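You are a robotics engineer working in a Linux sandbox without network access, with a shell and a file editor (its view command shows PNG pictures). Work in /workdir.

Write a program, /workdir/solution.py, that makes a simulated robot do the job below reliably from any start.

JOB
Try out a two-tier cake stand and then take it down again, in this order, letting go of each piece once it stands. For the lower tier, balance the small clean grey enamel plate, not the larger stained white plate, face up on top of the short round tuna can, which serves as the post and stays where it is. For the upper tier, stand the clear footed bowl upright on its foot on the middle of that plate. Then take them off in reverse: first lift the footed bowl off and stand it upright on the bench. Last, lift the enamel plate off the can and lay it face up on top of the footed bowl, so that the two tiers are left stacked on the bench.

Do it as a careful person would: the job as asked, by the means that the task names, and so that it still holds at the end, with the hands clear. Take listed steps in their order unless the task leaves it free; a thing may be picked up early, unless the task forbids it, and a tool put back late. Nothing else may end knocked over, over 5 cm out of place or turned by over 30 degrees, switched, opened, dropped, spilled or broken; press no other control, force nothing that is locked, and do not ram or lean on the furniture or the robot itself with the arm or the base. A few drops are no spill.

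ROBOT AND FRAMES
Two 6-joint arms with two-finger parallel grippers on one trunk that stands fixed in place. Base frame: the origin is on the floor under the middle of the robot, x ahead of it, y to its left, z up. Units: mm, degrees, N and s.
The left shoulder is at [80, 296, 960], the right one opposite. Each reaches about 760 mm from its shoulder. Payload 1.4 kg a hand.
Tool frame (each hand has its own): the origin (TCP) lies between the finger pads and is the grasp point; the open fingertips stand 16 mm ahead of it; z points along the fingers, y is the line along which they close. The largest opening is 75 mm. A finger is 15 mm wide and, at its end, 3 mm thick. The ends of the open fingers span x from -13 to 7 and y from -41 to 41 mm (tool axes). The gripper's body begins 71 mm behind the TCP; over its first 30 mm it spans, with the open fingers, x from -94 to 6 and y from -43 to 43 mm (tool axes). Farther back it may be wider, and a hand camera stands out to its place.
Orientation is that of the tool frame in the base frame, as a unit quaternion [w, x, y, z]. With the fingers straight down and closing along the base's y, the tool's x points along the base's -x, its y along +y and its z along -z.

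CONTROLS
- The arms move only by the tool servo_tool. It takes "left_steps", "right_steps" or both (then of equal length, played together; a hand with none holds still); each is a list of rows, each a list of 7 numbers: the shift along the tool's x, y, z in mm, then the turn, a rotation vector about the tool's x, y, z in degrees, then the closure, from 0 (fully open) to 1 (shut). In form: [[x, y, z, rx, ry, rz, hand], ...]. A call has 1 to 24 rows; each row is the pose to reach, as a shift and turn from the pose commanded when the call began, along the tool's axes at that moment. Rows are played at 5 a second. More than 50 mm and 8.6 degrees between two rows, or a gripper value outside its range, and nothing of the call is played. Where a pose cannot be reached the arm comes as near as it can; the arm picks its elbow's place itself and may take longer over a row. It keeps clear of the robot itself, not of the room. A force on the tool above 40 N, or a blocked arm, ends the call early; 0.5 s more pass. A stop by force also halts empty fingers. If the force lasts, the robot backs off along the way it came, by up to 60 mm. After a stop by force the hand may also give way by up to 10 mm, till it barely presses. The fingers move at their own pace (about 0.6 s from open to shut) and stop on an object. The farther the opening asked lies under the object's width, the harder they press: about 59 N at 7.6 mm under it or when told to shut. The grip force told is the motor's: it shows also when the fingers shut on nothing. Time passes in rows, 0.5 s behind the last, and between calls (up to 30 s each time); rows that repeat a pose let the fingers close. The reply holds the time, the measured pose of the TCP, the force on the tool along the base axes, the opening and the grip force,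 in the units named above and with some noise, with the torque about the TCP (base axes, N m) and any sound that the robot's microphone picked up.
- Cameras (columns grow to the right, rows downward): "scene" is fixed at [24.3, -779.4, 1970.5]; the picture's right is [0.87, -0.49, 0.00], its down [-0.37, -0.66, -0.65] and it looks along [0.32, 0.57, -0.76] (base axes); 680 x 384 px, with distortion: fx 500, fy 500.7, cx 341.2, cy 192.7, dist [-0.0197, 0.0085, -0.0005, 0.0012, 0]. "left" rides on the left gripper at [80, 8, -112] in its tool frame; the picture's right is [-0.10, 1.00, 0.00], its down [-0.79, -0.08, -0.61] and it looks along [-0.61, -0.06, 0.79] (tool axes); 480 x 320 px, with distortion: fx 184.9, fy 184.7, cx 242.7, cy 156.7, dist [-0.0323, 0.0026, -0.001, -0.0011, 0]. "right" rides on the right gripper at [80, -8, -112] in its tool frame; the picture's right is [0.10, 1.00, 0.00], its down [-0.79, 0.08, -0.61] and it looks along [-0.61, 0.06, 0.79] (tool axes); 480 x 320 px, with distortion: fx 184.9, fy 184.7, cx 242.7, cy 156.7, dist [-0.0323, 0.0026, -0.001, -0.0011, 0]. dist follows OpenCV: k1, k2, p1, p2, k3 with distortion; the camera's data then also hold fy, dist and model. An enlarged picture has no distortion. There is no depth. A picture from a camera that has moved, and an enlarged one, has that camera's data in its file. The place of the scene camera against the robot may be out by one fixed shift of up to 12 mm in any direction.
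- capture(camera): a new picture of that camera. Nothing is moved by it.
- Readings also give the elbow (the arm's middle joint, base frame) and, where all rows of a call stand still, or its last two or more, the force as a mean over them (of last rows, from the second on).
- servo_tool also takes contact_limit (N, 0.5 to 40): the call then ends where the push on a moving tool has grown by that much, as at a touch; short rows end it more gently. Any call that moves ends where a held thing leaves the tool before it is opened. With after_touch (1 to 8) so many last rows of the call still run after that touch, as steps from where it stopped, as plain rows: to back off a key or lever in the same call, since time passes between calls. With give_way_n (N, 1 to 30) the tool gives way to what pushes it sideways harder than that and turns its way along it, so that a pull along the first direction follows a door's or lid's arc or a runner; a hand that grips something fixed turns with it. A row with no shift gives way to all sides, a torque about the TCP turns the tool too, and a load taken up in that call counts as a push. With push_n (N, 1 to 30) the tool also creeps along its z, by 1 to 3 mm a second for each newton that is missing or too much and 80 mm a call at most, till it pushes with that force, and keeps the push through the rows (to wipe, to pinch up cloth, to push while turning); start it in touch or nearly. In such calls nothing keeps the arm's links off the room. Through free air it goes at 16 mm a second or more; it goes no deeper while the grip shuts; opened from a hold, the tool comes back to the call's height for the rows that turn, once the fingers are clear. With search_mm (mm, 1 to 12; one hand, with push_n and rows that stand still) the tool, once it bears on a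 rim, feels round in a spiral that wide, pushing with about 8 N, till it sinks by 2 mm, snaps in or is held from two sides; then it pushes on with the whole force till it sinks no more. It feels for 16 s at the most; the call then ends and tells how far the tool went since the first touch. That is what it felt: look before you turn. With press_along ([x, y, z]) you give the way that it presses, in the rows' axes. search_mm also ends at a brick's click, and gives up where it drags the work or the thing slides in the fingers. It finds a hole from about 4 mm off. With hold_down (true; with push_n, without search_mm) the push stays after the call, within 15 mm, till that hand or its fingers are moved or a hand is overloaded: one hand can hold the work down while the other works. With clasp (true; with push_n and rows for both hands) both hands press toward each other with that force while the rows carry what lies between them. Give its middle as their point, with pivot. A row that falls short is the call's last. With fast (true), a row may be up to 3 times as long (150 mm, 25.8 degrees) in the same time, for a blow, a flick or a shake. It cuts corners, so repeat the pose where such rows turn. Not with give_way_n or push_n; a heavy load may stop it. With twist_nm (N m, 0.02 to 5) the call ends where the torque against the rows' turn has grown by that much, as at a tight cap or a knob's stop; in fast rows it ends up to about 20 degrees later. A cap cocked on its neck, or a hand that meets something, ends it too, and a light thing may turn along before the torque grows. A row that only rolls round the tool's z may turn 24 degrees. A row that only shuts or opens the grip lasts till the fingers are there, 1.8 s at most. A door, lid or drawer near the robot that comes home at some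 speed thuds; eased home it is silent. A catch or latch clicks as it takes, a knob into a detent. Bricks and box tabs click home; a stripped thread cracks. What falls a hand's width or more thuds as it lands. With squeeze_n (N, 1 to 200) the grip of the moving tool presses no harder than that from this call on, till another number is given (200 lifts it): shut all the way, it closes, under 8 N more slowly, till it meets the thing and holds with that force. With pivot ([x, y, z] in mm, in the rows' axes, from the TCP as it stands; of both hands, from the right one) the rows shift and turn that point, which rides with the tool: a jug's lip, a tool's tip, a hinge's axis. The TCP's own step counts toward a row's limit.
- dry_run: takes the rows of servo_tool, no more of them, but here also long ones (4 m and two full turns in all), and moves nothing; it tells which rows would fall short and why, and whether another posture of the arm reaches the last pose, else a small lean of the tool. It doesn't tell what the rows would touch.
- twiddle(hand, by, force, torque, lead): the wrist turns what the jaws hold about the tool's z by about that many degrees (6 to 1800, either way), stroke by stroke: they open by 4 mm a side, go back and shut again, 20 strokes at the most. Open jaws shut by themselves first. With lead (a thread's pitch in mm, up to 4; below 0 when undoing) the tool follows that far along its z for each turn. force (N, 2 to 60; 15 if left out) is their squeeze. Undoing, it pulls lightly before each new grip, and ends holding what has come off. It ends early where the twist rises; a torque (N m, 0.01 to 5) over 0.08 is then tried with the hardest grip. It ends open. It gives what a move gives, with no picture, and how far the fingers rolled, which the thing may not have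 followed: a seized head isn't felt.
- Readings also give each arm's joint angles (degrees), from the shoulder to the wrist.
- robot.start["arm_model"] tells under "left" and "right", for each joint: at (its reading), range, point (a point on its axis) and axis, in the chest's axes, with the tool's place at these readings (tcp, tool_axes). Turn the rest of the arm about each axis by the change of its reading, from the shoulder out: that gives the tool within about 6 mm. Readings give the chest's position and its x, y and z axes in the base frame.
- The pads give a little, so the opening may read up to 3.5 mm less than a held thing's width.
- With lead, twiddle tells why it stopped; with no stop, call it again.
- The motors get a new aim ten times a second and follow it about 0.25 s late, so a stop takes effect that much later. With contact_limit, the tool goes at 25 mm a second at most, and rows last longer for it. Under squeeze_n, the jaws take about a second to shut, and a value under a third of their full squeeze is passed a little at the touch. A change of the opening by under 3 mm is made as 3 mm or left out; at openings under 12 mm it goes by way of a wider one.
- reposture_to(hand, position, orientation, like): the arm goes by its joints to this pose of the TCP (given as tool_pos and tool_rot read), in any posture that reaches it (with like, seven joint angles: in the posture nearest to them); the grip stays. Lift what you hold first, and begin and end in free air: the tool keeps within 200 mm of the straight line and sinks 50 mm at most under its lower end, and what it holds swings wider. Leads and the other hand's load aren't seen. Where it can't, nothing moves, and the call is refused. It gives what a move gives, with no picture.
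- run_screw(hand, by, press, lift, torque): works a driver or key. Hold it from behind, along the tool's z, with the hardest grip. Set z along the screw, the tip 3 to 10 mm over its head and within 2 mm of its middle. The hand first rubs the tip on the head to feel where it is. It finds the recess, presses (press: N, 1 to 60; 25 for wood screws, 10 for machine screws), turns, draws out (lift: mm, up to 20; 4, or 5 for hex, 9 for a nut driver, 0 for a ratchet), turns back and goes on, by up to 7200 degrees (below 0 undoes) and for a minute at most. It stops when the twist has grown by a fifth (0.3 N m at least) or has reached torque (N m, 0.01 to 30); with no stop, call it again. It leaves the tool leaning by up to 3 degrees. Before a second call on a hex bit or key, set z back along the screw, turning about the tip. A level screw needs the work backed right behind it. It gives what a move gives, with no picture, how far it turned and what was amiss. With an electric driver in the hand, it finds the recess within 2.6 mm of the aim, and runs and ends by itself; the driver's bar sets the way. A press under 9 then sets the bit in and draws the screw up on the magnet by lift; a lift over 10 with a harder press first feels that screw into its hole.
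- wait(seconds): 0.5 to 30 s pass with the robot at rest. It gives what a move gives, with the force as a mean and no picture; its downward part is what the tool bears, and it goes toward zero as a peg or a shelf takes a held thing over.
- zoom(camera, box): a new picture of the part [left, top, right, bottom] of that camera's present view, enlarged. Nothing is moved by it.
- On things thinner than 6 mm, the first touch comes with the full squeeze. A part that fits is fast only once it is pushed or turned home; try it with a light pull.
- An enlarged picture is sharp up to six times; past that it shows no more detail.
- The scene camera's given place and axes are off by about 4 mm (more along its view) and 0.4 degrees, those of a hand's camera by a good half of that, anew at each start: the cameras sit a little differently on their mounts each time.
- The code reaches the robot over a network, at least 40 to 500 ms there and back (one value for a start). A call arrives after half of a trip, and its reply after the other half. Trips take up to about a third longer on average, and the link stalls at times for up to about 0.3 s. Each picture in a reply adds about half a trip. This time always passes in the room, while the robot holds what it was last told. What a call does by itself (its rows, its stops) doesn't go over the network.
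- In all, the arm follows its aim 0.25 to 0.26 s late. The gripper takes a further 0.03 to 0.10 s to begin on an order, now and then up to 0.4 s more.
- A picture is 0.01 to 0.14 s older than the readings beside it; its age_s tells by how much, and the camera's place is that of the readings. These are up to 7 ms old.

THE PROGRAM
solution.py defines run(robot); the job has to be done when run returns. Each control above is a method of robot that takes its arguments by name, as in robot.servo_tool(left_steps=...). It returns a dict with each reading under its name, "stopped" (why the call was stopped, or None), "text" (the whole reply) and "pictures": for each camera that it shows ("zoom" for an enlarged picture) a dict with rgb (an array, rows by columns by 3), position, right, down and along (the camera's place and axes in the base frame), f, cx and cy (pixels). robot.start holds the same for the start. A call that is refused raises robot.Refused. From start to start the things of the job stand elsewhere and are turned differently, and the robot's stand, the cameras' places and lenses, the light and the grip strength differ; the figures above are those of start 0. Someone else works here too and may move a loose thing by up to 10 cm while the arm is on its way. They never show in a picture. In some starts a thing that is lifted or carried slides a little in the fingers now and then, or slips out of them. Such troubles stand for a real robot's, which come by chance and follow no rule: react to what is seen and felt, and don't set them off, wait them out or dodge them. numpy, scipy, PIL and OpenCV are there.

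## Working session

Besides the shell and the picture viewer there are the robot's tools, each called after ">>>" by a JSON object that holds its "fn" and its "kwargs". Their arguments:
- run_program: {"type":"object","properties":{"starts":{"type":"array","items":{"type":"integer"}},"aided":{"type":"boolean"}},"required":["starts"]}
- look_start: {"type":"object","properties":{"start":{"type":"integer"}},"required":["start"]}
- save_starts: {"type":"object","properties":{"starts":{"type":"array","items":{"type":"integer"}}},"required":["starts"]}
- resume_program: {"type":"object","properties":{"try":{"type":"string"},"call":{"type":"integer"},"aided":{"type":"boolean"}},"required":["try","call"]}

Start 0 reads:
time: 0.0
left_tool_pos: [299.3, 244.1, 884.7]
left_tool_rot: [0.002, 0.0, 1.0, -0.003]
left_force: [0.0, -0.4, 0.5]
left_moment: [-0.08, -0.01, 0.0]
left_width: 75.0
left_grip_force: 0.1
left_joint angles: [11.0, 7.6, 0.0, 118.7, 53.5, 89.7, 10.9]
left_elbow: [114.2, 290.0, 1222.1]
right_tool_pos: [292.5, -377.2, 884.0]
right_tool_rot: [0.0, 0.0, 1.0, -0.002]
right_force: [-0.6, 0.2, -0.3]
right_moment: [-0.01, 0.0, -0.01]
right_width: 75.0
right_grip_force: 0.1
right_joint angles: [-15.4, 7.4, 0.0, 119.1, 53.5, 90.2, -15.5]
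right_elbow: [111.9, -314.0, 1222.1]
chest position: [0.1, -0.0, 959.7]
chest axes: [[1.0, 0.0, 0.0], [0.0, 1.0, 0.0], [0.0, 0.0, 1.0]]
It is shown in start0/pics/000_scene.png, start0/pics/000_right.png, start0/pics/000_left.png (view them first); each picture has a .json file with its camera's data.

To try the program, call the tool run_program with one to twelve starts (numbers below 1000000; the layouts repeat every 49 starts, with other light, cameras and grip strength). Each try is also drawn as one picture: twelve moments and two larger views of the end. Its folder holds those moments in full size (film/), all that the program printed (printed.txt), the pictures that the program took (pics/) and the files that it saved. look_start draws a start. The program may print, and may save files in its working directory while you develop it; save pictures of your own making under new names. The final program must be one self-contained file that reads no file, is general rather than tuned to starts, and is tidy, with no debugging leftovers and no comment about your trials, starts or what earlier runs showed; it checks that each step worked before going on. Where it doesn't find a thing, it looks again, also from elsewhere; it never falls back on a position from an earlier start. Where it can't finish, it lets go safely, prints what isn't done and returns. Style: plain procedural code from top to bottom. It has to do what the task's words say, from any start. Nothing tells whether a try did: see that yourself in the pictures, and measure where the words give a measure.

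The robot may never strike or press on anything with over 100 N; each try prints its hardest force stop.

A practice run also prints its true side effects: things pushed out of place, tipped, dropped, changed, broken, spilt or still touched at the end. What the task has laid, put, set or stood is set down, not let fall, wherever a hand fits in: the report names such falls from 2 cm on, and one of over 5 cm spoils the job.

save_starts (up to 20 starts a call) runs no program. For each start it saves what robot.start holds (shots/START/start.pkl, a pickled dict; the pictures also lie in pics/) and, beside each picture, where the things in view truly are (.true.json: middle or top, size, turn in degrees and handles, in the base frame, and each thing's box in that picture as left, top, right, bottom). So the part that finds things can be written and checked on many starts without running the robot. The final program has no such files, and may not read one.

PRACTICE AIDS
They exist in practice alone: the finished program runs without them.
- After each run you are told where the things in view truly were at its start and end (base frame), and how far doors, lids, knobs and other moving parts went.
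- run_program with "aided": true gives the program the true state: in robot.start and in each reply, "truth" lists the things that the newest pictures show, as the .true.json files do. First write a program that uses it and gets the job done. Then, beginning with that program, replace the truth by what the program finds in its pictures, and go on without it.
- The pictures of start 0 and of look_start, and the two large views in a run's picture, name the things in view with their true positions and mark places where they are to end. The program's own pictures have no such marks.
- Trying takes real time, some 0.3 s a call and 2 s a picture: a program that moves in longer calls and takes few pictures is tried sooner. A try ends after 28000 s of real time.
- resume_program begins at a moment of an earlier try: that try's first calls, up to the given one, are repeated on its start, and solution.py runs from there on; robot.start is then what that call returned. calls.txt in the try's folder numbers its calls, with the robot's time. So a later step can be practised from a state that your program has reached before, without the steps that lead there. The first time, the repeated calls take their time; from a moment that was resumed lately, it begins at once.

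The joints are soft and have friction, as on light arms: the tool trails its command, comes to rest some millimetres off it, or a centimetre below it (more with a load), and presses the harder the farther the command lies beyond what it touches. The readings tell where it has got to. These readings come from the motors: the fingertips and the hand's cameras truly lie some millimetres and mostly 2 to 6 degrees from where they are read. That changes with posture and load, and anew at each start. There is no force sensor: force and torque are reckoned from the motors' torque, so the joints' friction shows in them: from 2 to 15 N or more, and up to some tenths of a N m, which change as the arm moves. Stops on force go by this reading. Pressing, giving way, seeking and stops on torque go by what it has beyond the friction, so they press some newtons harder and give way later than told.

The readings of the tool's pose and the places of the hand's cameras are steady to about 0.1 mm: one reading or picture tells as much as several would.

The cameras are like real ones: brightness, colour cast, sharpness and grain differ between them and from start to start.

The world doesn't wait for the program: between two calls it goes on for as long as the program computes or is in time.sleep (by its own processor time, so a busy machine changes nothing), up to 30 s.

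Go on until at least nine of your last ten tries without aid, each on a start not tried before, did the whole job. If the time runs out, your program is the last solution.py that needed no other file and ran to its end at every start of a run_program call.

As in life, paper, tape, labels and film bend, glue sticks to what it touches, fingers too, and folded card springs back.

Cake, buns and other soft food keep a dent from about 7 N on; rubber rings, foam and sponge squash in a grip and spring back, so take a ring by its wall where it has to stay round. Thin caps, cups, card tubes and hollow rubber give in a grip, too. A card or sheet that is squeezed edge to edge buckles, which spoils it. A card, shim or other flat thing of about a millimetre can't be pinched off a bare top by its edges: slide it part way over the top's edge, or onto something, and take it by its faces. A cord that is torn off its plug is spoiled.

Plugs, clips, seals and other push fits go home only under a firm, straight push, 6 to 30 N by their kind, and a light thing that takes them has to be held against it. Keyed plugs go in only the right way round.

```bash
cd /workdir; ls -laR . | head -50; cat start0/pics/*.json
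```

```text
.:
total 16
drwxr-xr-x  4 agent agent 4096 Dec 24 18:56 .
drwxr-xr-x 22 root  root  4096 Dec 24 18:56 ..
drwxr-xr-x  2 agent agent 4096 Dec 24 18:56 pics
drwxr-xr-x  3 agent agent 4096 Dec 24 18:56 start0

./pics:
total 8
drwxr-xr-x 2 agent agent 4096 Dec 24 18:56 .
drwxr-xr-x 4 agent agent 4096 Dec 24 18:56 ..

./start0:
total 12
drwxr-xr-x 3 agent agent 4096 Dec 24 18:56 .
drwxr-xr-x 4 agent agent 4096 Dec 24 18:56 ..
drwxr-xr-x 2 agent agent 4096 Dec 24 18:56 pics

./start0/pics:
total 808
drwxr-xr-x 2 agent agent   4096 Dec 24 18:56 .
drwxr-xr-x 3 agent agent   4096 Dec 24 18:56 ..
-rw-r--r-- 1 agent agent    274 Jan  1  1970 000_left.json
-rw-r--r-- 1 agent agent 211310 Jan  1  1970 000_left.png
-rw-r--r-- 1 agent agent    276 Jan  1  1970 000_right.json
-rw-r--r-- 1 agent agent 193349 Jan  1  1970 000_right.png
-rw-r--r-- 1 agent agent    272 Jan  1  1970 000_scene.json
-rw-r--r-- 1 agent agent 396552 Jan  1  1970 000_scene.png
{"position": [219.3, 252.3, 996.6], "right": [0.0991, 0.995, -0.0072], "down": [0.7845, -0.0737, 0.6158], "along": [0.6122, -0.0666, -0.7879], "f": 184.9, "cx": 242.7, "cy": 156.7, "fy": 184.7, "dist": [-0.0323, 0.0026, -0.001, -0.0011, 0], "model": "radial", "age_s": 0.04}{"position": [213.1, -384.1, 995.8], "right": [-0.0974, 0.9952, -0.0052], "down": [0.7866, 0.0802, 0.6123], "along": [0.6098, 0.0556, -0.7906], "f": 184.9, "cx": 242.7, "cy": 156.7, "fy": 184.7, "dist": [-0.0323, 0.0026, -0.001, -0.0011, 0], "model": "radial", "age_s": 0.033}{"position": [24.3, -779.4, 1970.5], "right": [0.8706, -0.4921, 0.0], "down": [-0.374, -0.6617, -0.6498], "along": [0.3197, 0.5657, -0.7601], "f": 500.0, "cx": 341.2, "cy": 192.7, "fy": 500.7, "dist": [-0.0197, 0.0085, -0.0005, 0.0012, 0], "model": "radial", "age_s": 0.1}
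```

View /workdir/start0/pics/000_scene.png

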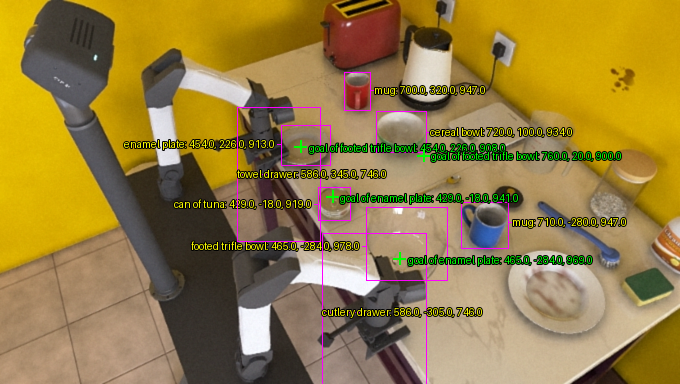

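View /workdir/start0/pics/000_right.png

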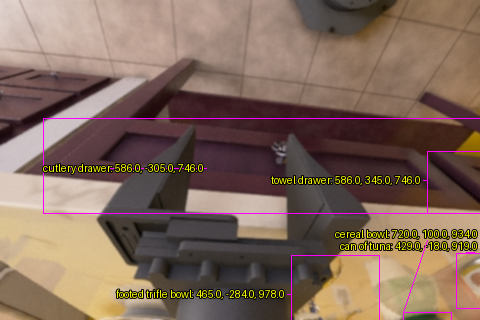

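View /workdir/start0/pics/000_left.png

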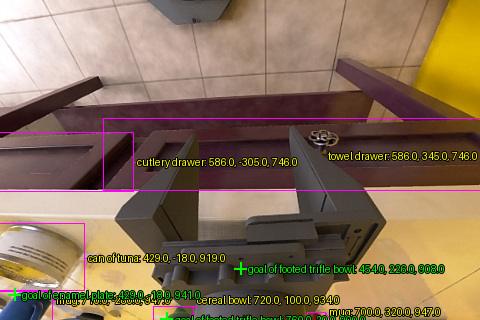

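>>> {"fn": "save_starts", "kwargs": {"starts": [0,1,2,3,4,5,6,7,8,9,10,11,12,13,14,15,16,17,18,19]}}

```text
shots/0: start.pkl, pics/000_scene.true.json, pics/000_right.true.json, pics/000_left.true.json
shots/1: start.pkl, pics/000_scene.true.json, pics/000_right.true.json, pics/000_left.true.json
shots/2: start.pkl, pics/000_scene.true.json, pics/000_right.true.json, pics/000_left.true.json
shots/3: start.pkl, pics/000_scene.true.json, pics/000_right.true.json, pics/000_left.true.json
shots/4: start.pkl, pics/000_scene.true.json, pics/000_right.true.json, pics/000_left.true.json
shots/5: start.pkl, pics/000_scene.true.json, pics/000_right.true.json, pics/000_left.true.json
shots/6: start.pkl, pics/000_scene.true.json, pics/000_right.true.json, pics/000_left.true.json
shots/7: start.pkl, pics/000_scene.true.json, pics/000_right.true.json, pics/000_left.true.json
shots/8: start.pkl, pics/000_scene.true.json, pics/000_right.true.json, pics/000_left.true.json
shots/9: start.pkl, pics/000_scene.true.json, pics/000_right.true.json, pics/000_left.true.json
shots/10: start.pkl, pics/000_scene.true.json, pics/000_right.true.json, pics/000_left.true.json
shots/11: start.pkl, pics/000_scene.true.json, pics/000_right.true.json, pics/000_left.true.json
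shots/12: start.pkl, pics/000_scene.true.json, pics/000_right.true.json, pics/000_left.true.json
shots/13: start.pkl, pics/000_scene.true.json, pics/000_right.true.json, pics/000_left.true.json
shots/14: start.pkl, pics/000_scene.true.json, pics/000_right.true.json, pics/000_left.true.json
shots/15: start.pkl, pics/000_scene.true.json, pics/000_right.true.json, pics/000_left.true.json
shots/16: start.pkl, pics/000_scene.true.json, pics/000_right.true.json, pics/000_left.true.json
shots/17: start.pkl, pics/000_scene.true.json, pics/000_right.true.json, pics/000_left.true.json
shots/18: start.pkl, pics/000_scene.true.json, pics/000_right.true.json, pics/000_left.true.json
shots/19: start.pkl, pics/000_scene.true.json, pics/000_right.true.json, pics/000_left.true.json
```

>>> {"fn": "look_start", "kwargs": {"start": 1}}

```text
time: 0.0
left_tool_pos: [306.7, 298.2, 885.1]
left_tool_rot: [0.002, 0.005, 1.0, -0.003]
left_force: [-1.0, -0.4, 0.6]
left_moment: [0.01, 0.0, -0.01]
left_width: 75.0
left_grip_force: 0.1
left_joint angles: [0.3, 7.9, 0.0, 118.2, 53.6, 89.7, -0.3]
left_elbow: [116.1, 300.0, 1222.0]
right_tool_pos: [295.3, -376.2, 884.6]
right_tool_rot: [0.007, 0.0, 1.0, 0.001]
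right_force: [0.1, 0.7, 0.3]
right_moment: [0.0, -0.01, 0.0]
right_width: 75.0
right_grip_force: 0.0
right_joint angles: [-15.4, 7.2, 0.0, 119.0, 53.0, 89.7, -15.4]
right_elbow: [111.1, -314.0, 1221.9]
chest position: [0.0, 0.0, 960.0]
chest axes: [[1.0, 0.0, 0.0], [0.0, 1.0, 0.0], [0.0, 0.0, 1.0]]
head pan, tilt: [6.5, 45.9]
pictures: runs/002_start1/pics/000_scene.png, runs/002_start1/pics/000_right.png, runs/002_start1/pics/000_left.png
```

```bash
cd /workdir; ls shots/0 shots/0/pics; cat shots/0/pics/000_scene.true.json; python -c "
import pickle
d=pickle.load(open('shots/0/start.pkl','rb'))
for k,v in d.items():
    if k=='pictures':
        for c,p in v.items(): print(c,{a:(b if a!='rgb' else b.shape) for a,b in p.items()})
    else: print(k,v)
"; nproc; free -g; python -c "import cv2,scipy,numpy,sys;print(cv2.__version__,scipy.__version__,numpy.__version__,sys.version)"; pip list 2>/dev/null
```

```text
shots/0:
pics
start.pkl

shots/0/pics:
000_left.json
000_left.png
000_left.true.json
000_right.json
000_right.png
000_right.true.json
000_scene.json
000_scene.png
000_scene.true.json
{"time_s": 0.0, "things": [{"name": "enamel plate", "centre": [454.0, 226.0, 913.0], "size": [166.0, 166.0, 26.0], "yaw": -85.0, "tilt": 0, "foot_top_z": [900.0, 926.0], "box": [281, 125, 330, 165]}, {"name": "can of tuna", "centre": [429.0, -18.0, 919.0], "size": [85.0, 85.0, 38.0], "yaw": -30.0, "tilt": 0, "foot_top_z": [900.0, 938.0], "box": [318, 187, 350, 220]}, {"name": "footed trifle bowl", "centre": [465.0, -284.0, 978.0], "size": [179.0, 175.0, 157.0], "yaw": -39.0, "tilt": 0, "foot_top_z": [900.0, 1057.0], "box": [366, 207, 447, 280]}, {"name": "tiled bench", "top": [760.0, 20.0, 900.0], "size": [1360.0, 740.0], "yaw": -90.0}, {"name": "cutlery drawer", "centre": [586.0, -305.0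, 746.0], "handles": [[365.0, -305.0, 774.0]], "moves": "slides", "axis": [-1.0, 0.0, 0.0], "now": 0.1, "shut_open": [0.0, 380.0], "box": [322, 233, 426, 389]}, {"name": "towel drawer", "centre": [586.0, 345.0, 746.0], "handles": [[365.0, 345.0, 774.0]], "moves": "slides", "axis": [-1.0, 0.0, 0.0], "now": 0.0, "shut_open": [0.0, 380.0], "box": [237, 107, 320, 241]}, {"name": "mug", "centre": [700.0, 320.0, 947.0], "size": [116.0, 78.0, 95.0], "yaw": -120.0, "tilt": 0, "foot_top_z": [900.0, 995.0], "handles": [[673.0, 274.0, 955.0]], "box": [344, 72, 370, 110]}, {"name": "mug", "centre": [710.0, -280.0, 947.0], "size": [116.0, 78.0, 95.0], "yaw": 110.0, "tilt": 0, "foot_top_z": [900.0, 995.0], "handles": [[692.0, -230.0, 955.0]], "box": [461, 202, 508, 248]}, {"name": "cereal bowl", "centre": [720.0, 100.0, 934.0], "size": [150.0, 148.0, 68.0], "yaw": -90.0, "tilt": 0, "foot_top_z": [900.0, 968.0], "box": [376, 111, 426, 152]}]}stopped None
text time: 0.0
left_tool_pos: [299.3, 244.1, 884.7]
left_tool_rot: [0.002, 0.0, 1.0, -0.003]
left_force: [0.0, -0.4, 0.5]
left_moment: [-0.08, -0.01, 0.0]
left_width: 75.0
left_grip_force: 0.1
left_joint angles: [11.0, 7.6, 0.0, 118.7, 53.5, 89.7, 10.9]
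left_elbow: [114.2, 290.0, 1222.1]
right_tool_pos: [292.5, -377.2, 884.0]
right_tool_rot: [0.0, 0.0, 1.0, -0.002]
right_force: [-0.6, 0.2, -0.3]
right_moment: [-0.01, 0.0, -0.01]
right_width: 75.0
right_grip_force: 0.1
right_joint angles: [-15.4, 7.4, 0.0, 119.1, 53.5, 90.2, -15.5]
right_elbow: [111.9, -314.0, 1222.1]
chest position: [0.1, -0.0, 959.7]
chest axes: [[1.0, 0.0, 0.0], [0.0, 1.0, 0.0], [0.0, 0.0, 1.0]]
time 0.0
left_tool_pos [299.3, 244.1, 884.7]
left_tool_rot [0.002, 0.0, 1.0, -0.003]
left_force [0.0, -0.4, 0.5]
left_moment [-0.08, -0.01, 0.0]
left_width 75.0
left_grip_force 0.1
left_joint angles [11.0, 7.6, 0.0, 118.7, 53.5, 89.7, 10.9]
left_elbow [114.2, 290.0, 1222.1]
right_tool_pos [292.5, -377.2, 884.0]
right_tool_rot [0.0, 0.0, 1.0, -0.002]
right_force [-0.6, 0.2, -0.3]
right_moment [-0.01, 0.0, -0.01]
right_width 75.0
right_grip_force 0.1
right_joint angles [-15.4, 7.4, 0.0, 119.1, 53.5, 90.2, -15.5]
right_elbow [111.9, -314.0, 1222.1]
chest position [0.1, -0.0, 959.7]
chest axes [[1.0, 0.0, 0.0], [0.0, 1.0, 0.0], [0.0, 0.0, 1.0]]
scene {'position': array([  24.3, -779.4, 1970.5]), 'right': array([ 0.8706, -0.4921,  0.    ]), 'down': array([-0.374 , -0.6617, -0.6498]), 'along': array([ 0.3197,  0.5657, -0.7601]), 'f': 500.0, 'cx': 341.2, 'cy': 192.7, 'fy': 500.7, 'dist': array([-0.0197,  0.0085, -0.0005,  0.0012,  0.    ]), 'model': 'radial', 'age_s': 0.1, 'rgb': (384, 680, 3)}
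right {'position': array([ 213.1, -384.1,  995.8]), 'right': array([-0.0974,  0.9952, -0.0052]), 'down': array([0.7866, 0.0802, 0.6123]), 'along': array([ 0.6098,  0.0556, -0.7906]), 'f': 184.9, 'cx': 242.7, 'cy': 156.7, 'fy': 184.7, 'dist': array([-0.0323,  0.0026, -0.001 , -0.0011,  0.    ]), 'model': 'radial', 'age_s': 0.033, 'rgb': (320, 480, 3)}
left {'position': array([219.3, 252.3, 996.6]), 'right': array([ 0.0991,  0.995 , -0.0072]), 'down': array([ 0.7845, -0.0737,  0.6158]), 'along': array([ 0.6122, -0.0666, -0.7879]), 'f': 184.9, 'cx': 242.7, 'cy': 156.7, 'fy': 184.7, 'dist': array([-0.0323,  0.0026, -0.001 , -0.0011,  0.    ]), 'model': 'radial', 'age_s': 0.04, 'rgb': (320, 480, 3)}
arm_model {'left': {'at': [10.97, 7.58, 0.0, 118.71, 53.46, 89.67, 10.93], 'range': [[-148.0, 173.0], [-88.0, 118.0], [0.0, 0.0], [2.0, 175.0], [-88.0, 88.0], [2.0, 178.0], [-118.0, 118.0]], 'point': [[60.0, 300.0, -40.9], [79.6, 296.2, 0.0], [79.6, 296.2, 0.0], [113.8, 289.5, 261.7], [342.5, 245.2, 165.1], [381.6, 237.6, 91.2], [343.0, 244.9, 55.8]], 'axis': [[0.0, 0.0, -1.0], [0.1904, 0.9817, 0.0], [0.0, 0.0, 0.0], [0.1904, 0.9817, 0.0], [0.1904, 0.9817, 0.0], [0.9817, -0.1904, 0.0044], [-0.0032, 0.0064, 1.0]], 'slides': [False, False, False, False, False, False, False], 'tcp': [299.4, 244.1, -75.4], 'tool_axes': [[-1.0, 0.0008, -0.0032], [0.0008, 1.0, -0.0064], [0.0032, -0.0064, -1.0]]}, 'right': {'at': [-15.44, 7.4, 0.0, 119.08, 53.47, 90.23, -15.47], 'range': [[-148.0, 173.0], [-88.0, 118.0], [0.0, 0.0], [2.0, 175.0], [-88.0, 88.0], [2.0, 178.0], [-118.0, 118.0]], 'point': [[60.0, -300.0, -40.9], [79.3, -305.3, 0.0], [79.3, -305.3, 0.0], [112.1, -314.4, 261.8], [336.3, -376.3, 164.4], [374.5, -386.9, 90.4], [336.4, -376.5, 55.1]], 'axis': [[0.0, 0.0, 1.0], [0.2663, 0.9639, 0.0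], [0.0, 0.0, 0.0], [0.2663, 0.9639, 0.0], [0.2663, 0.9639, 0.0], [-0.9639, 0.2663, -0.001], [-0.0001, -0.0041, -1.0]], 'slides': [False, False, False, False, False, False, False], 'tcp': [292.4, -377.1, -75.9], 'tool_axes': [[-1.0, -0.0004, 0.0001], [-0.0004, 1.0, -0.0041], [-0.0001, -0.0041, -1.0]]}}
2
               total        used        free      shared  buff/cache   available
Mem:               3           0           3           0           0           3
Swap:              0           0           0
4.12.0 1.16.1 2.3.5 3.13.15 (main, Aug  5 2026, 12:25:43) [GCC 15.3.0]
```

View /workdir/runs/002_start1/pics/000_scene.png

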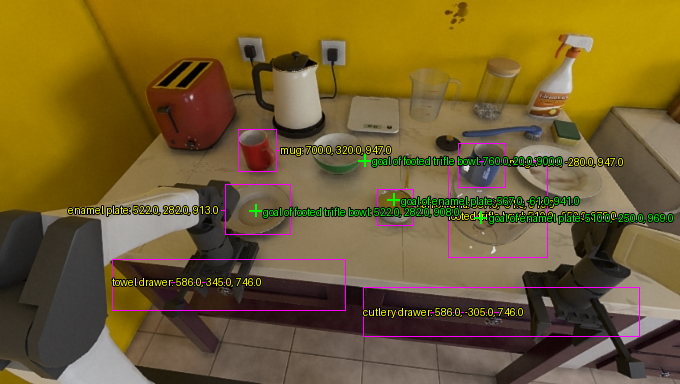

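>>> {"fn": "save_starts", "kwargs": {"starts": [20,21,22,23,24,25,26,27,28,29,30,31,32,33,34,35,36,37,38,39]}}

```text
shots/20: start.pkl, pics/000_scene.true.json, pics/000_right.true.json, pics/000_left.true.json
shots/21: start.pkl, pics/000_scene.true.json, pics/000_right.true.json, pics/000_left.true.json
shots/22: start.pkl, pics/000_scene.true.json, pics/000_right.true.json, pics/000_left.true.json
shots/23: start.pkl, pics/000_scene.true.json, pics/000_right.true.json, pics/000_left.true.json
shots/24: start.pkl, pics/000_scene.true.json, pics/000_right.true.json, pics/000_left.true.json
shots/25: start.pkl, pics/000_scene.true.json, pics/000_right.true.json, pics/000_left.true.json
shots/26: start.pkl, pics/000_scene.true.json, pics/000_right.true.json, pics/000_left.true.json
shots/27: start.pkl, pics/000_scene.true.json, pics/000_right.true.json, pics/000_left.true.json
shots/28: start.pkl, pics/000_scene.true.json, pics/000_right.true.json, pics/000_left.true.json
shots/29: start.pkl, pics/000_scene.true.json, pics/000_right.true.json, pics/000_left.true.json
shots/30: start.pkl, pics/000_scene.true.json, pics/000_right.true.json, pics/000_left.true.json
shots/31: start.pkl, pics/000_scene.true.json, pics/000_right.true.json, pics/000_left.true.json
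shots/32: start.pkl, pics/000_scene.true.json, pics/000_right.true.json, pics/000_left.true.json
shots/33: start.pkl, pics/000_scene.true.json, pics/000_right.true.json, pics/000_left.true.json
shots/34: start.pkl, pics/000_scene.true.json, pics/000_right.true.json, pics/000_left.true.json
shots/35: start.pkl, pics/000_scene.true.json, pics/000_right.true.json, pics/000_left.true.json
shots/36: start.pkl, pics/000_scene.true.json, pics/000_right.true.json, pics/000_left.true.json
shots/37: start.pkl, pics/000_scene.true.json, pics/000_right.true.json, pics/000_left.true.json
shots/38: start.pkl, pics/000_scene.true.json, pics/000_right.true.json, pics/000_left.true.json
shots/39: start.pkl, pics/000_scene.true.json, pics/000_right.true.json, pics/000_left.true.json
```

>>> {"fn": "save_starts", "kwargs": {"starts": [40,41,42,43,44,45,46,47,48,49,50,51,52,53,54,55,56,57,58,59]}}

```text
shots/40: start.pkl, pics/000_scene.true.json, pics/000_right.true.json, pics/000_left.true.json
shots/41: start.pkl, pics/000_scene.true.json, pics/000_right.true.json, pics/000_left.true.json
shots/42: start.pkl, pics/000_scene.true.json, pics/000_right.true.json, pics/000_left.true.json
shots/43: start.pkl, pics/000_scene.true.json, pics/000_right.true.json, pics/000_left.true.json
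shots/44: start.pkl, pics/000_scene.true.json, pics/000_right.true.json, pics/000_left.true.json
shots/45: start.pkl, pics/000_scene.true.json, pics/000_right.true.json, pics/000_left.true.json
shots/46: start.pkl, pics/000_scene.true.json, pics/000_right.true.json, pics/000_left.true.json
shots/47: start.pkl, pics/000_scene.true.json, pics/000_right.true.json, pics/000_left.true.json
shots/48: start.pkl, pics/000_scene.true.json, pics/000_right.true.json, pics/000_left.true.json
shots/49: start.pkl, pics/000_scene.true.json, pics/000_right.true.json, pics/000_left.true.json
shots/50: start.pkl, pics/000_scene.true.json, pics/000_right.true.json, pics/000_left.true.json
shots/51: start.pkl, pics/000_scene.true.json, pics/000_right.true.json, pics/000_left.true.json
shots/52: start.pkl, pics/000_scene.true.json, pics/000_right.true.json, pics/000_left.true.json
shots/53: start.pkl, pics/000_scene.true.json, pics/000_right.true.json, pics/000_left.true.json
shots/54: start.pkl, pics/000_scene.true.json, pics/000_right.true.json, pics/000_left.true.json
shots/55: start.pkl, pics/000_scene.true.json, pics/000_right.true.json, pics/000_left.true.json
shots/56: start.pkl, pics/000_scene.true.json, pics/000_right.true.json, pics/000_left.true.json
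shots/57: start.pkl, pics/000_scene.true.json, pics/000_right.true.json, pics/000_left.true.json
shots/58: start.pkl, pics/000_scene.true.json, pics/000_right.true.json, pics/000_left.true.json
shots/59: start.pkl, pics/000_scene.true.json, pics/000_right.true.json, pics/000_left.true.json
```

```bash
cd /workdir; mkdir -p dev view; cat > dev/tab.py <<'E'
import pickle,json,numpy as np,glob,os
for s in sorted(int(x) for x in os.listdir('shots')):
    d=pickle.load(open(f'shots/{s}/start.pkl','rb'))
    t=json.load(open(f'shots/{s}/pics/000_scene.true.json'))
    th={x['name']:x for x in t['things']}
    p=d['pictures']['scene']
    g=lambda n:(th[n]['centre'],th[n]['size']) if n in th else None
    f=lambda n:' '.join(f'{v:.0f}' for v in th[n]['centre'])+'|'+' '.join(f'{v:.0f}' for v in th[n]['size']) if n in th else None
    print(s,np.round(p['position']),p['f'],p['rgb'].shape[:2],'P',f('enamel plate'),' C',f('can of tuna'),' B',f('footed trifle bowl'),th.get('tiled bench',{}).get('top'),th.get('tiled bench',{}).get('yaw'),np.round(d['chest position']))
E
python dev/tab.py
```

```text
0 [  24. -779. 1970.] 500.0 (384, 680) P 454 226 913|166 166 26  C 429 -18 919|85 85 38  B 465 -284 978|179 175 157 [760.0, 20.0, 900.0] -90.0 [  0.  -0. 960.]
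1 [  43.   10. 1498.] 306.3 (384, 680) P 522 282 913|166 166 26  C 567 -61 919|85 85 38  B 510 -250 978|179 175 157 [760.0, 20.0, 900.0] -90.0 [  0.   0. 960.]
2 [ 406. -165. 1972.] 367.9 (384, 680) P 538 322 913|166 166 26  C 496 156 919|85 85 38  B 557 -203 978|179 175 157 [810.0, 170.0, 900.0] -90.0 [  0.   0. 960.]
3 [ 385.  -73. 1974.] 458.7 (384, 680) P 458 186 913|166 166 26  C 424 -14 919|85 85 38  B 515 -265 978|179 175 157 [760.0, 20.0, 900.0] -90.0 [  0.  -0. 960.]
4 [ 146.  -48. 1926.] 504.9 (384, 680) P 470 200 913|166 166 26  C 437 -22 919|85 85 38  B 523 -327 978|179 175 157 [760.0, 20.0, 900.0] -90.0 [ -0.   0. 960.]
5 [  46.  752. 1930.] 471.9 (384, 680) P 496 265 913|166 166 26  C 430 7 919|85 85 38  B 538 -255 978|179 175 157 [760.0, 20.0, 900.0] -90.0 [ -0.   0. 960.]
6 [ 163.  119. 2274.] 504.9 (384, 680) P 449 204 913|166 166 26  C 485 -83 919|85 85 38  B 462 -285 978|179 175 157 [760.0, 20.0, 900.0] -90.0 [ -0.   0. 960.]
7 [ 200. -743. 1642.] 504.9 (384, 680) P 456 175 913|166 166 26  C 550 -53 919|85 85 38  B 499 -318 978|179 175 157 [760.0, -30.0, 900.0] -90.0 [ -0.  -0. 960.]
8 [ 199.   33. 1949.] 504.9 (384, 680) P 516 331 913|166 166 26  C 507 146 919|85 85 38  B 543 -203 978|179 175 157 [810.0, 170.0, 900.0] -90.0 [  0.   0. 960.]
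9 [ 175. -334. 1932.] 504.9 (384, 680) P 382 226 913|166 166 26  C 514 66 919|85 85 38  B 445 -142 978|179 175 157 [710.0, 70.0, 900.0] -90.0 [  0.  -0. 960.]
10 [ 107.  602. 1675.] 387.4 (384, 680) P 541 277 913|166 166 26  C 526 97 919|85 85 38  B 505 -117 978|179 175 157 [810.0, 170.0, 900.0] -90.0 [ -0.  -0. 960.]
11 [ 138. -193. 1936.] 502.3 (384, 680) P 509 195 913|166 166 26  C 409 -66 919|85 85 38  B 473 -327 978|179 175 157 [760.0, 20.0, 900.0] -90.0 [ -0.   0. 960.]
12 [ 299. -143. 1962.] 436.7 (384, 680) P 501 186 913|166 166 26  C 578 12 919|85 85 38  B 473 -245 978|179 175 157 [760.0, 20.0, 900.0] -90.0 [ -0.  -0. 960.]
13 [ 445.  -18. 2007.] 471.7 (384, 680) P 460 109 913|166 166 26  C 480 -129 919|85 85 38  B 482 -329 978|179 175 157 [760.0, -30.0, 900.0] -90.0 [ -0.   0. 960.]
14 [ 261. -146. 1962.] 407.6 (384, 680) P 483 247 913|166 166 26  C 452 37 919|85 85 38  B 476 -272 978|179 175 157 [760.0, 20.0, 900.0] -90.0 [  0.   0. 960.]
15 [ 474.  289. 1973.] 364.6 (384, 680) P 499 298 913|166 166 26  C 417 -5 919|85 85 38  B 472 -241 978|179 175 157 [760.0, 120.0, 900.0] -90.0 [ -0.  -0. 960.]
16 [ 511.  252. 1954.] 436.5 (384, 680) P 459 243 913|166 166 26  C 515 -41 919|85 85 38  B 460 -224 978|179 175 157 [760.0, 20.0, 900.0] -90.0 [ -0.  -0. 960.]
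17 [ 503.    8. 1995.] 418.0 (384, 680) P 427 177 913|166 166 26  C 449 -23 919|85 85 38  B 455 -247 978|179 175 157 [710.0, 70.0, 900.0] -90.0 [ -0.  -0. 960.]
18 [ 592.   98. 1999.] 394.3 (384, 680) P 458 203 913|166 166 26  C 450 -1 919|85 85 38  B 468 -321 978|179 175 157 [760.0, 20.0, 900.0] -90.0 [  0.   0. 960.]
19 [  143. -1390.  2163.] 504.9 (384, 680) P 484 90 913|166 166 26  C 465 -171 919|85 85 38  B 470 -410 978|179 175 157 [760.0, -80.0, 900.0] -90.0 [  0.   0. 960.]
20 [ 373. -273. 1969.] 429.5 (384, 680) P 457 87 913|166 166 26  C 537 -102 919|85 85 38  B 403 -292 978|179 175 157 [710.0, -30.0, 900.0] -90.0 [ -0.   0. 960.]
21 [ 694. -162. 1986.] 438.0 (384, 680) P 451 178 913|166 166 26  C 509 -7 919|85 85 38  B 496 -351 978|179 175 157 [760.0, 20.0, 900.0] -90.0 [  0.  -0. 960.]
22 [ 522.  133. 2009.] 420.9 (384, 680) P 473 271 913|166 166 26  C 511 6 919|85 85 38  B 476 -259 978|179 175 157 [760.0, 20.0, 900.0] -90.0 [ -0.   0. 960.]
23 [ 428.  148. 2010.] 372.2 (384, 680) P 552 297 913|166 166 26  C 555 107 919|85 85 38  B 526 -165 978|179 175 157 [810.0, 170.0, 900.0] -90.0 [ -0.   0. 960.]
24 [ 132. -682. 1593.] 349.7 (384, 680) P 475 280 913|166 166 26  C 446 11 919|85 85 38  B 465 -207 978|179 175 157 [760.0, 20.0, 900.0] -90.0 [ -0.   0. 960.]
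25 [ 695. -304. 1973.] 383.2 (384, 680) P 483 166 913|166 166 26  C 536 -78 919|85 85 38  B 500 -320 978|179 175 157 [760.0, -30.0, 900.0] -90.0 [ -0.   0. 960.]
26 [ -38. -658. 1595.] 464.4 (384, 680) P 511 112 913|166 166 26  C 624 -240 919|85 85 38  B 560 -400 978|179 175 157 [810.0, -130.0, 900.0] -90.0 [  0.  -0. 960.]
27 [ 758. -156. 1953.] 424.6 (384, 680) P 439 213 913|166 166 26  C 526 2 919|85 85 38  B 519 -234 978|179 175 157 [760.0, 20.0, 900.0] -90.0 [  0.  -0. 960.]
28 [ 167. -702. 1593.] 352.4 (384, 680) P 513 242 913|166 166 26  C 544 35 919|85 85 38  B 466 -215 978|179 175 157 [760.0, 70.0, 900.0] -90.0 [ -0.  -0. 960.]
29 [ 164. -720. 2089.] 482.2 (384, 680) P 479 257 913|166 166 26  C 518 0 919|85 85 38  B 501 -226 978|179 175 157 [760.0, 20.0, 900.0] -90.0 [  0.   0. 960.]
30 [ 476. -208. 2017.] 389.3 (384, 680) P 451 256 913|166 166 26  C 486 -62 919|85 85 38  B 432 -239 978|179 175 157 [710.0, 20.0, 900.0] -90.0 [ -0.   0. 960.]
31 [ 561.  168. 1962.] 420.8 (384, 680) P 469 188 913|166 166 26  C 511 -32 919|85 85 38  B 486 -279 978|179 175 157 [760.0, 20.0, 900.0] -90.0 [ -0.   0. 960.]
32 [ -73. -447. 1722.] 398.1 (384, 680) P 467 187 913|166 166 26  C 421 -116 919|85 85 38  B 443 -340 978|179 175 157 [710.0, 20.0, 900.0] -90.0 [  0.  -0. 960.]
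33 [ 274.  565. 1701.] 414.9 (384, 680) P 458 190 913|166 166 26  C 539 4 919|85 85 38  B 487 -339 978|179 175 157 [760.0, 20.0, 900.0] -90.0 [  0.   0. 960.]
34 [  12. -525. 1749.] 504.9 (384, 680) P 493 70 913|166 166 26  C 509 -85 919|85 85 38  B 498 -355 978|179 175 157 [760.0, -30.0, 900.0] -90.0 [ -0.  -0. 960.]
35 [ 540.    6. 2088.] 402.9 (384, 680) P 532 366 913|166 166 26  C 625 114 919|85 85 38  B 517 -158 978|179 175 157 [810.0, 170.0, 900.0] -90.0 [ -0.  -0. 960.]
36 [ 307.  364. 1935.] 393.7 (384, 680) P 519 311 913|166 166 26  C 479 101 919|85 85 38  B 549 -110 978|179 175 157 None None [  0.   0. 960.]
37 [ 179.   44. 1924.] 454.8 (384, 680) P 477 137 913|166 166 26  C 435 -80 919|85 85 38  B 486 -275 978|179 175 157 [760.0, 20.0, 900.0] -90.0 [ -0.  -0. 960.]
38 [ 254.  458. 1788.] 329.2 (384, 680) P 441 167 913|166 166 26  C 533 -103 919|85 85 38  B 493 -292 978|179 175 157 [760.0, 20.0, 900.0] -90.0 [  0.  -0. 960.]
39 [ -63. -634. 2075.] 504.9 (384, 680) P 479 211 913|166 166 26  C 446 -69 919|85 85 38  B 459 -292 978|179 175 157 [760.0, 20.0, 900.0] -90.0 [  0.   0. 960.]
40 [ 486. -261. 1951.] 389.3 (384, 680) P 465 167 913|166 166 26  C 545 -84 919|85 85 38  B 435 -262 978|179 175 157 [760.0, 20.0, 900.0] -90.0 [ -0.   0. 960.]
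41 [ 154. -702. 1580.] 347.4 (384, 680) P 533 288 913|166 166 26  C 470 -46 919|85 85 38  B 471 -239 978|179 175 157 [760.0, 20.0, 900.0] -90.0 [ -0.  -0. 960.]
42 [ 210.   21. 1947.] 504.9 (384, 680) P 486 283 913|166 166 26  C 483 70 919|85 85 38  B 517 -116 978|179 175 157 [760.0, 70.0, 900.0] -90.0 [  0.  -0. 960.]
43 [ 465. -286. 1990.] 370.1 (384, 680) P 517 196 913|166 166 26  C 465 5 919|85 85 38  B 480 -321 978|179 175 157 [760.0, 20.0, 900.0] -90.0 [  0.  -0. 960.]
44 [ 108.  359. 1799.] 437.7 (384, 680) P 423 188 913|166 166 26  C 481 0 919|85 85 38  B 446 -200 978|179 175 157 [710.0, 70.0, 900.0] -90.0 [ -0.   0. 960.]
45 [ 498. -755. 2112.] 504.9 (384, 680) P 468 190 913|166 166 26  C 493 -14 919|85 85 38  B 503 -220 978|179 175 157 [760.0, 20.0, 900.0] -90.0 [  0.   0. 960.]
46 [ 450.  138. 1999.] 396.4 (384, 680) P 511 247 913|166 166 26  C 572 74 919|85 85 38  B 524 -251 978|179 175 157 [760.0, 20.0, 900.0] -90.0 [ -0.   0. 960.]
47 [ 231. -575. 1678.] 355.4 (384, 680) P 463 290 913|166 166 26  C 572 111 919|85 85 38  B 494 -169 978|179 175 157 [760.0, 120.0, 900.0] -90.0 [  0.  -0. 960.]
48 [ 362. -286. 1942.] 473.3 (384, 680) P 478 139 913|166 166 26  C 546 -66 919|85 85 38  B 480 -266 978|179 175 157 [760.0, 20.0, 900.0] -90.0 [  0.   0. 960.]
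49 [ 321. -800. 1520.] 498.4 (384, 680) P 454 226 913|166 166 26  C 429 -18 919|85 85 38  B 465 -284 978|179 175 157 [760.0, 20.0, 900.0] -90.0 [ -0.   0. 960.]
50 [ 142. -705. 2091.] 469.2 (384, 680) P 522 282 913|166 166 26  C 567 -61 919|85 85 38  B 510 -250 978|179 175 157 [760.0, 20.0, 900.0] -90.0 [  0.  -0. 960.]
51 [ 470.  316. 1961.] 361.4 (384, 680) P 538 322 913|166 166 26  C 496 156 919|85 85 38  B 557 -203 978|179 175 157 [810.0, 170.0, 900.0] -90.0 [ -0.   0. 960.]
52 [ 668.  -94. 1953.] 424.8 (384, 680) P 457 186 913|166 166 26  C 424 -14 919|85 85 38  B 515 -265 978|179 175 157 [760.0, 20.0, 900.0] -90.0 [ -0.   0. 960.]
53 [ 702. -129. 1953.] 431.8 (384, 680) P 470 200 913|166 166 26  C 437 -22 919|85 85 38  B 523 -327 978|179 175 157 [760.0, 20.0, 900.0] -90.0 [  0.  -0. 960.]
54 [ 258.  632. 1623.] 328.9 (384, 680) P 496 265 913|166 166 26  C 430 7 919|85 85 38  B 538 -255 978|179 175 157 [760.0, 20.0, 900.0] -90.0 [  0.   0. 960.]
55 [ 552. -205. 1960.] 357.5 (384, 680) P 449 204 913|166 166 26  C 485 -83 919|85 85 38  B 462 -285 978|179 175 157 [760.0, 20.0, 900.0] -90.0 [ -0.  -0. 960.]
56 [  70. -429. 1826.] 372.2 (384, 680) P 456 175 913|166 166 26  C 550 -53 919|85 85 38  B 499 -318 978|179 175 157 [760.0, -30.0, 900.0] -90.0 [ -0.   0. 960.]
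57 [ 715.  187. 1983.] 371.9 (384, 680) P 516 331 913|166 166 26  C 507 146 919|85 85 38  B 543 -203 978|179 175 157 [810.0, 170.0, 900.0] -90.0 [ -0.  -0. 960.]
58 [ 190. -508. 2256.] 504.9 (384, 680) P 382 226 913|166 166 26  C 514 66 919|85 85 38  B 445 -142 978|179 175 157 [710.0, 70.0, 900.0] -90.0 [ -0.  -0. 960.]
59 [-756.  929. 1646.] 504.9 (384, 680) P 541 277 913|166 166 26  C 526 97 919|85 85 38  B 505 -117 978|179 175 157 [810.0, 170.0, 900.0] -90.0 [ -0.  -0. 960.]
```

```bash
cd /workdir; cat > dev/mont.py <<'E'
import pickle,sys,numpy as np,cv2
def mont(ims,cols):
    h=max(i.shape[0] for i in ims); w=max(i.shape[1] for i in ims)
    rows=(len(ims)+cols-1)//cols
    out=np.zeros((rows*h,cols*w,3),np.uint8)
    for k,i in enumerate(ims):
        out[k//cols*h:k//cols*h+i.shape[0],k%cols*w:k%cols*w+i.shape[1]]=i
    return out
if __name__=='__main__':
    ims=[]
    for s in sys.argv[2:]:
        d=pickle.load(open(f'shots/{s}/start.pkl','rb'))
        im=d['pictures']['scene']['rgb'][:,:,::-1].copy()
        cv2.putText(im,s,(5,20),0,0.7,(255,0,0),2)
        ims.append(im)
    cv2.imwrite(sys.argv[1],mont(ims,3))
E
python dev/mont.py view/m0.png 0 1 2 3 4 5 6 7 8; python dev/mont.py view/m1.png 9 10 19 24 26 32 36 49 59
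```

```text
(no output)
```

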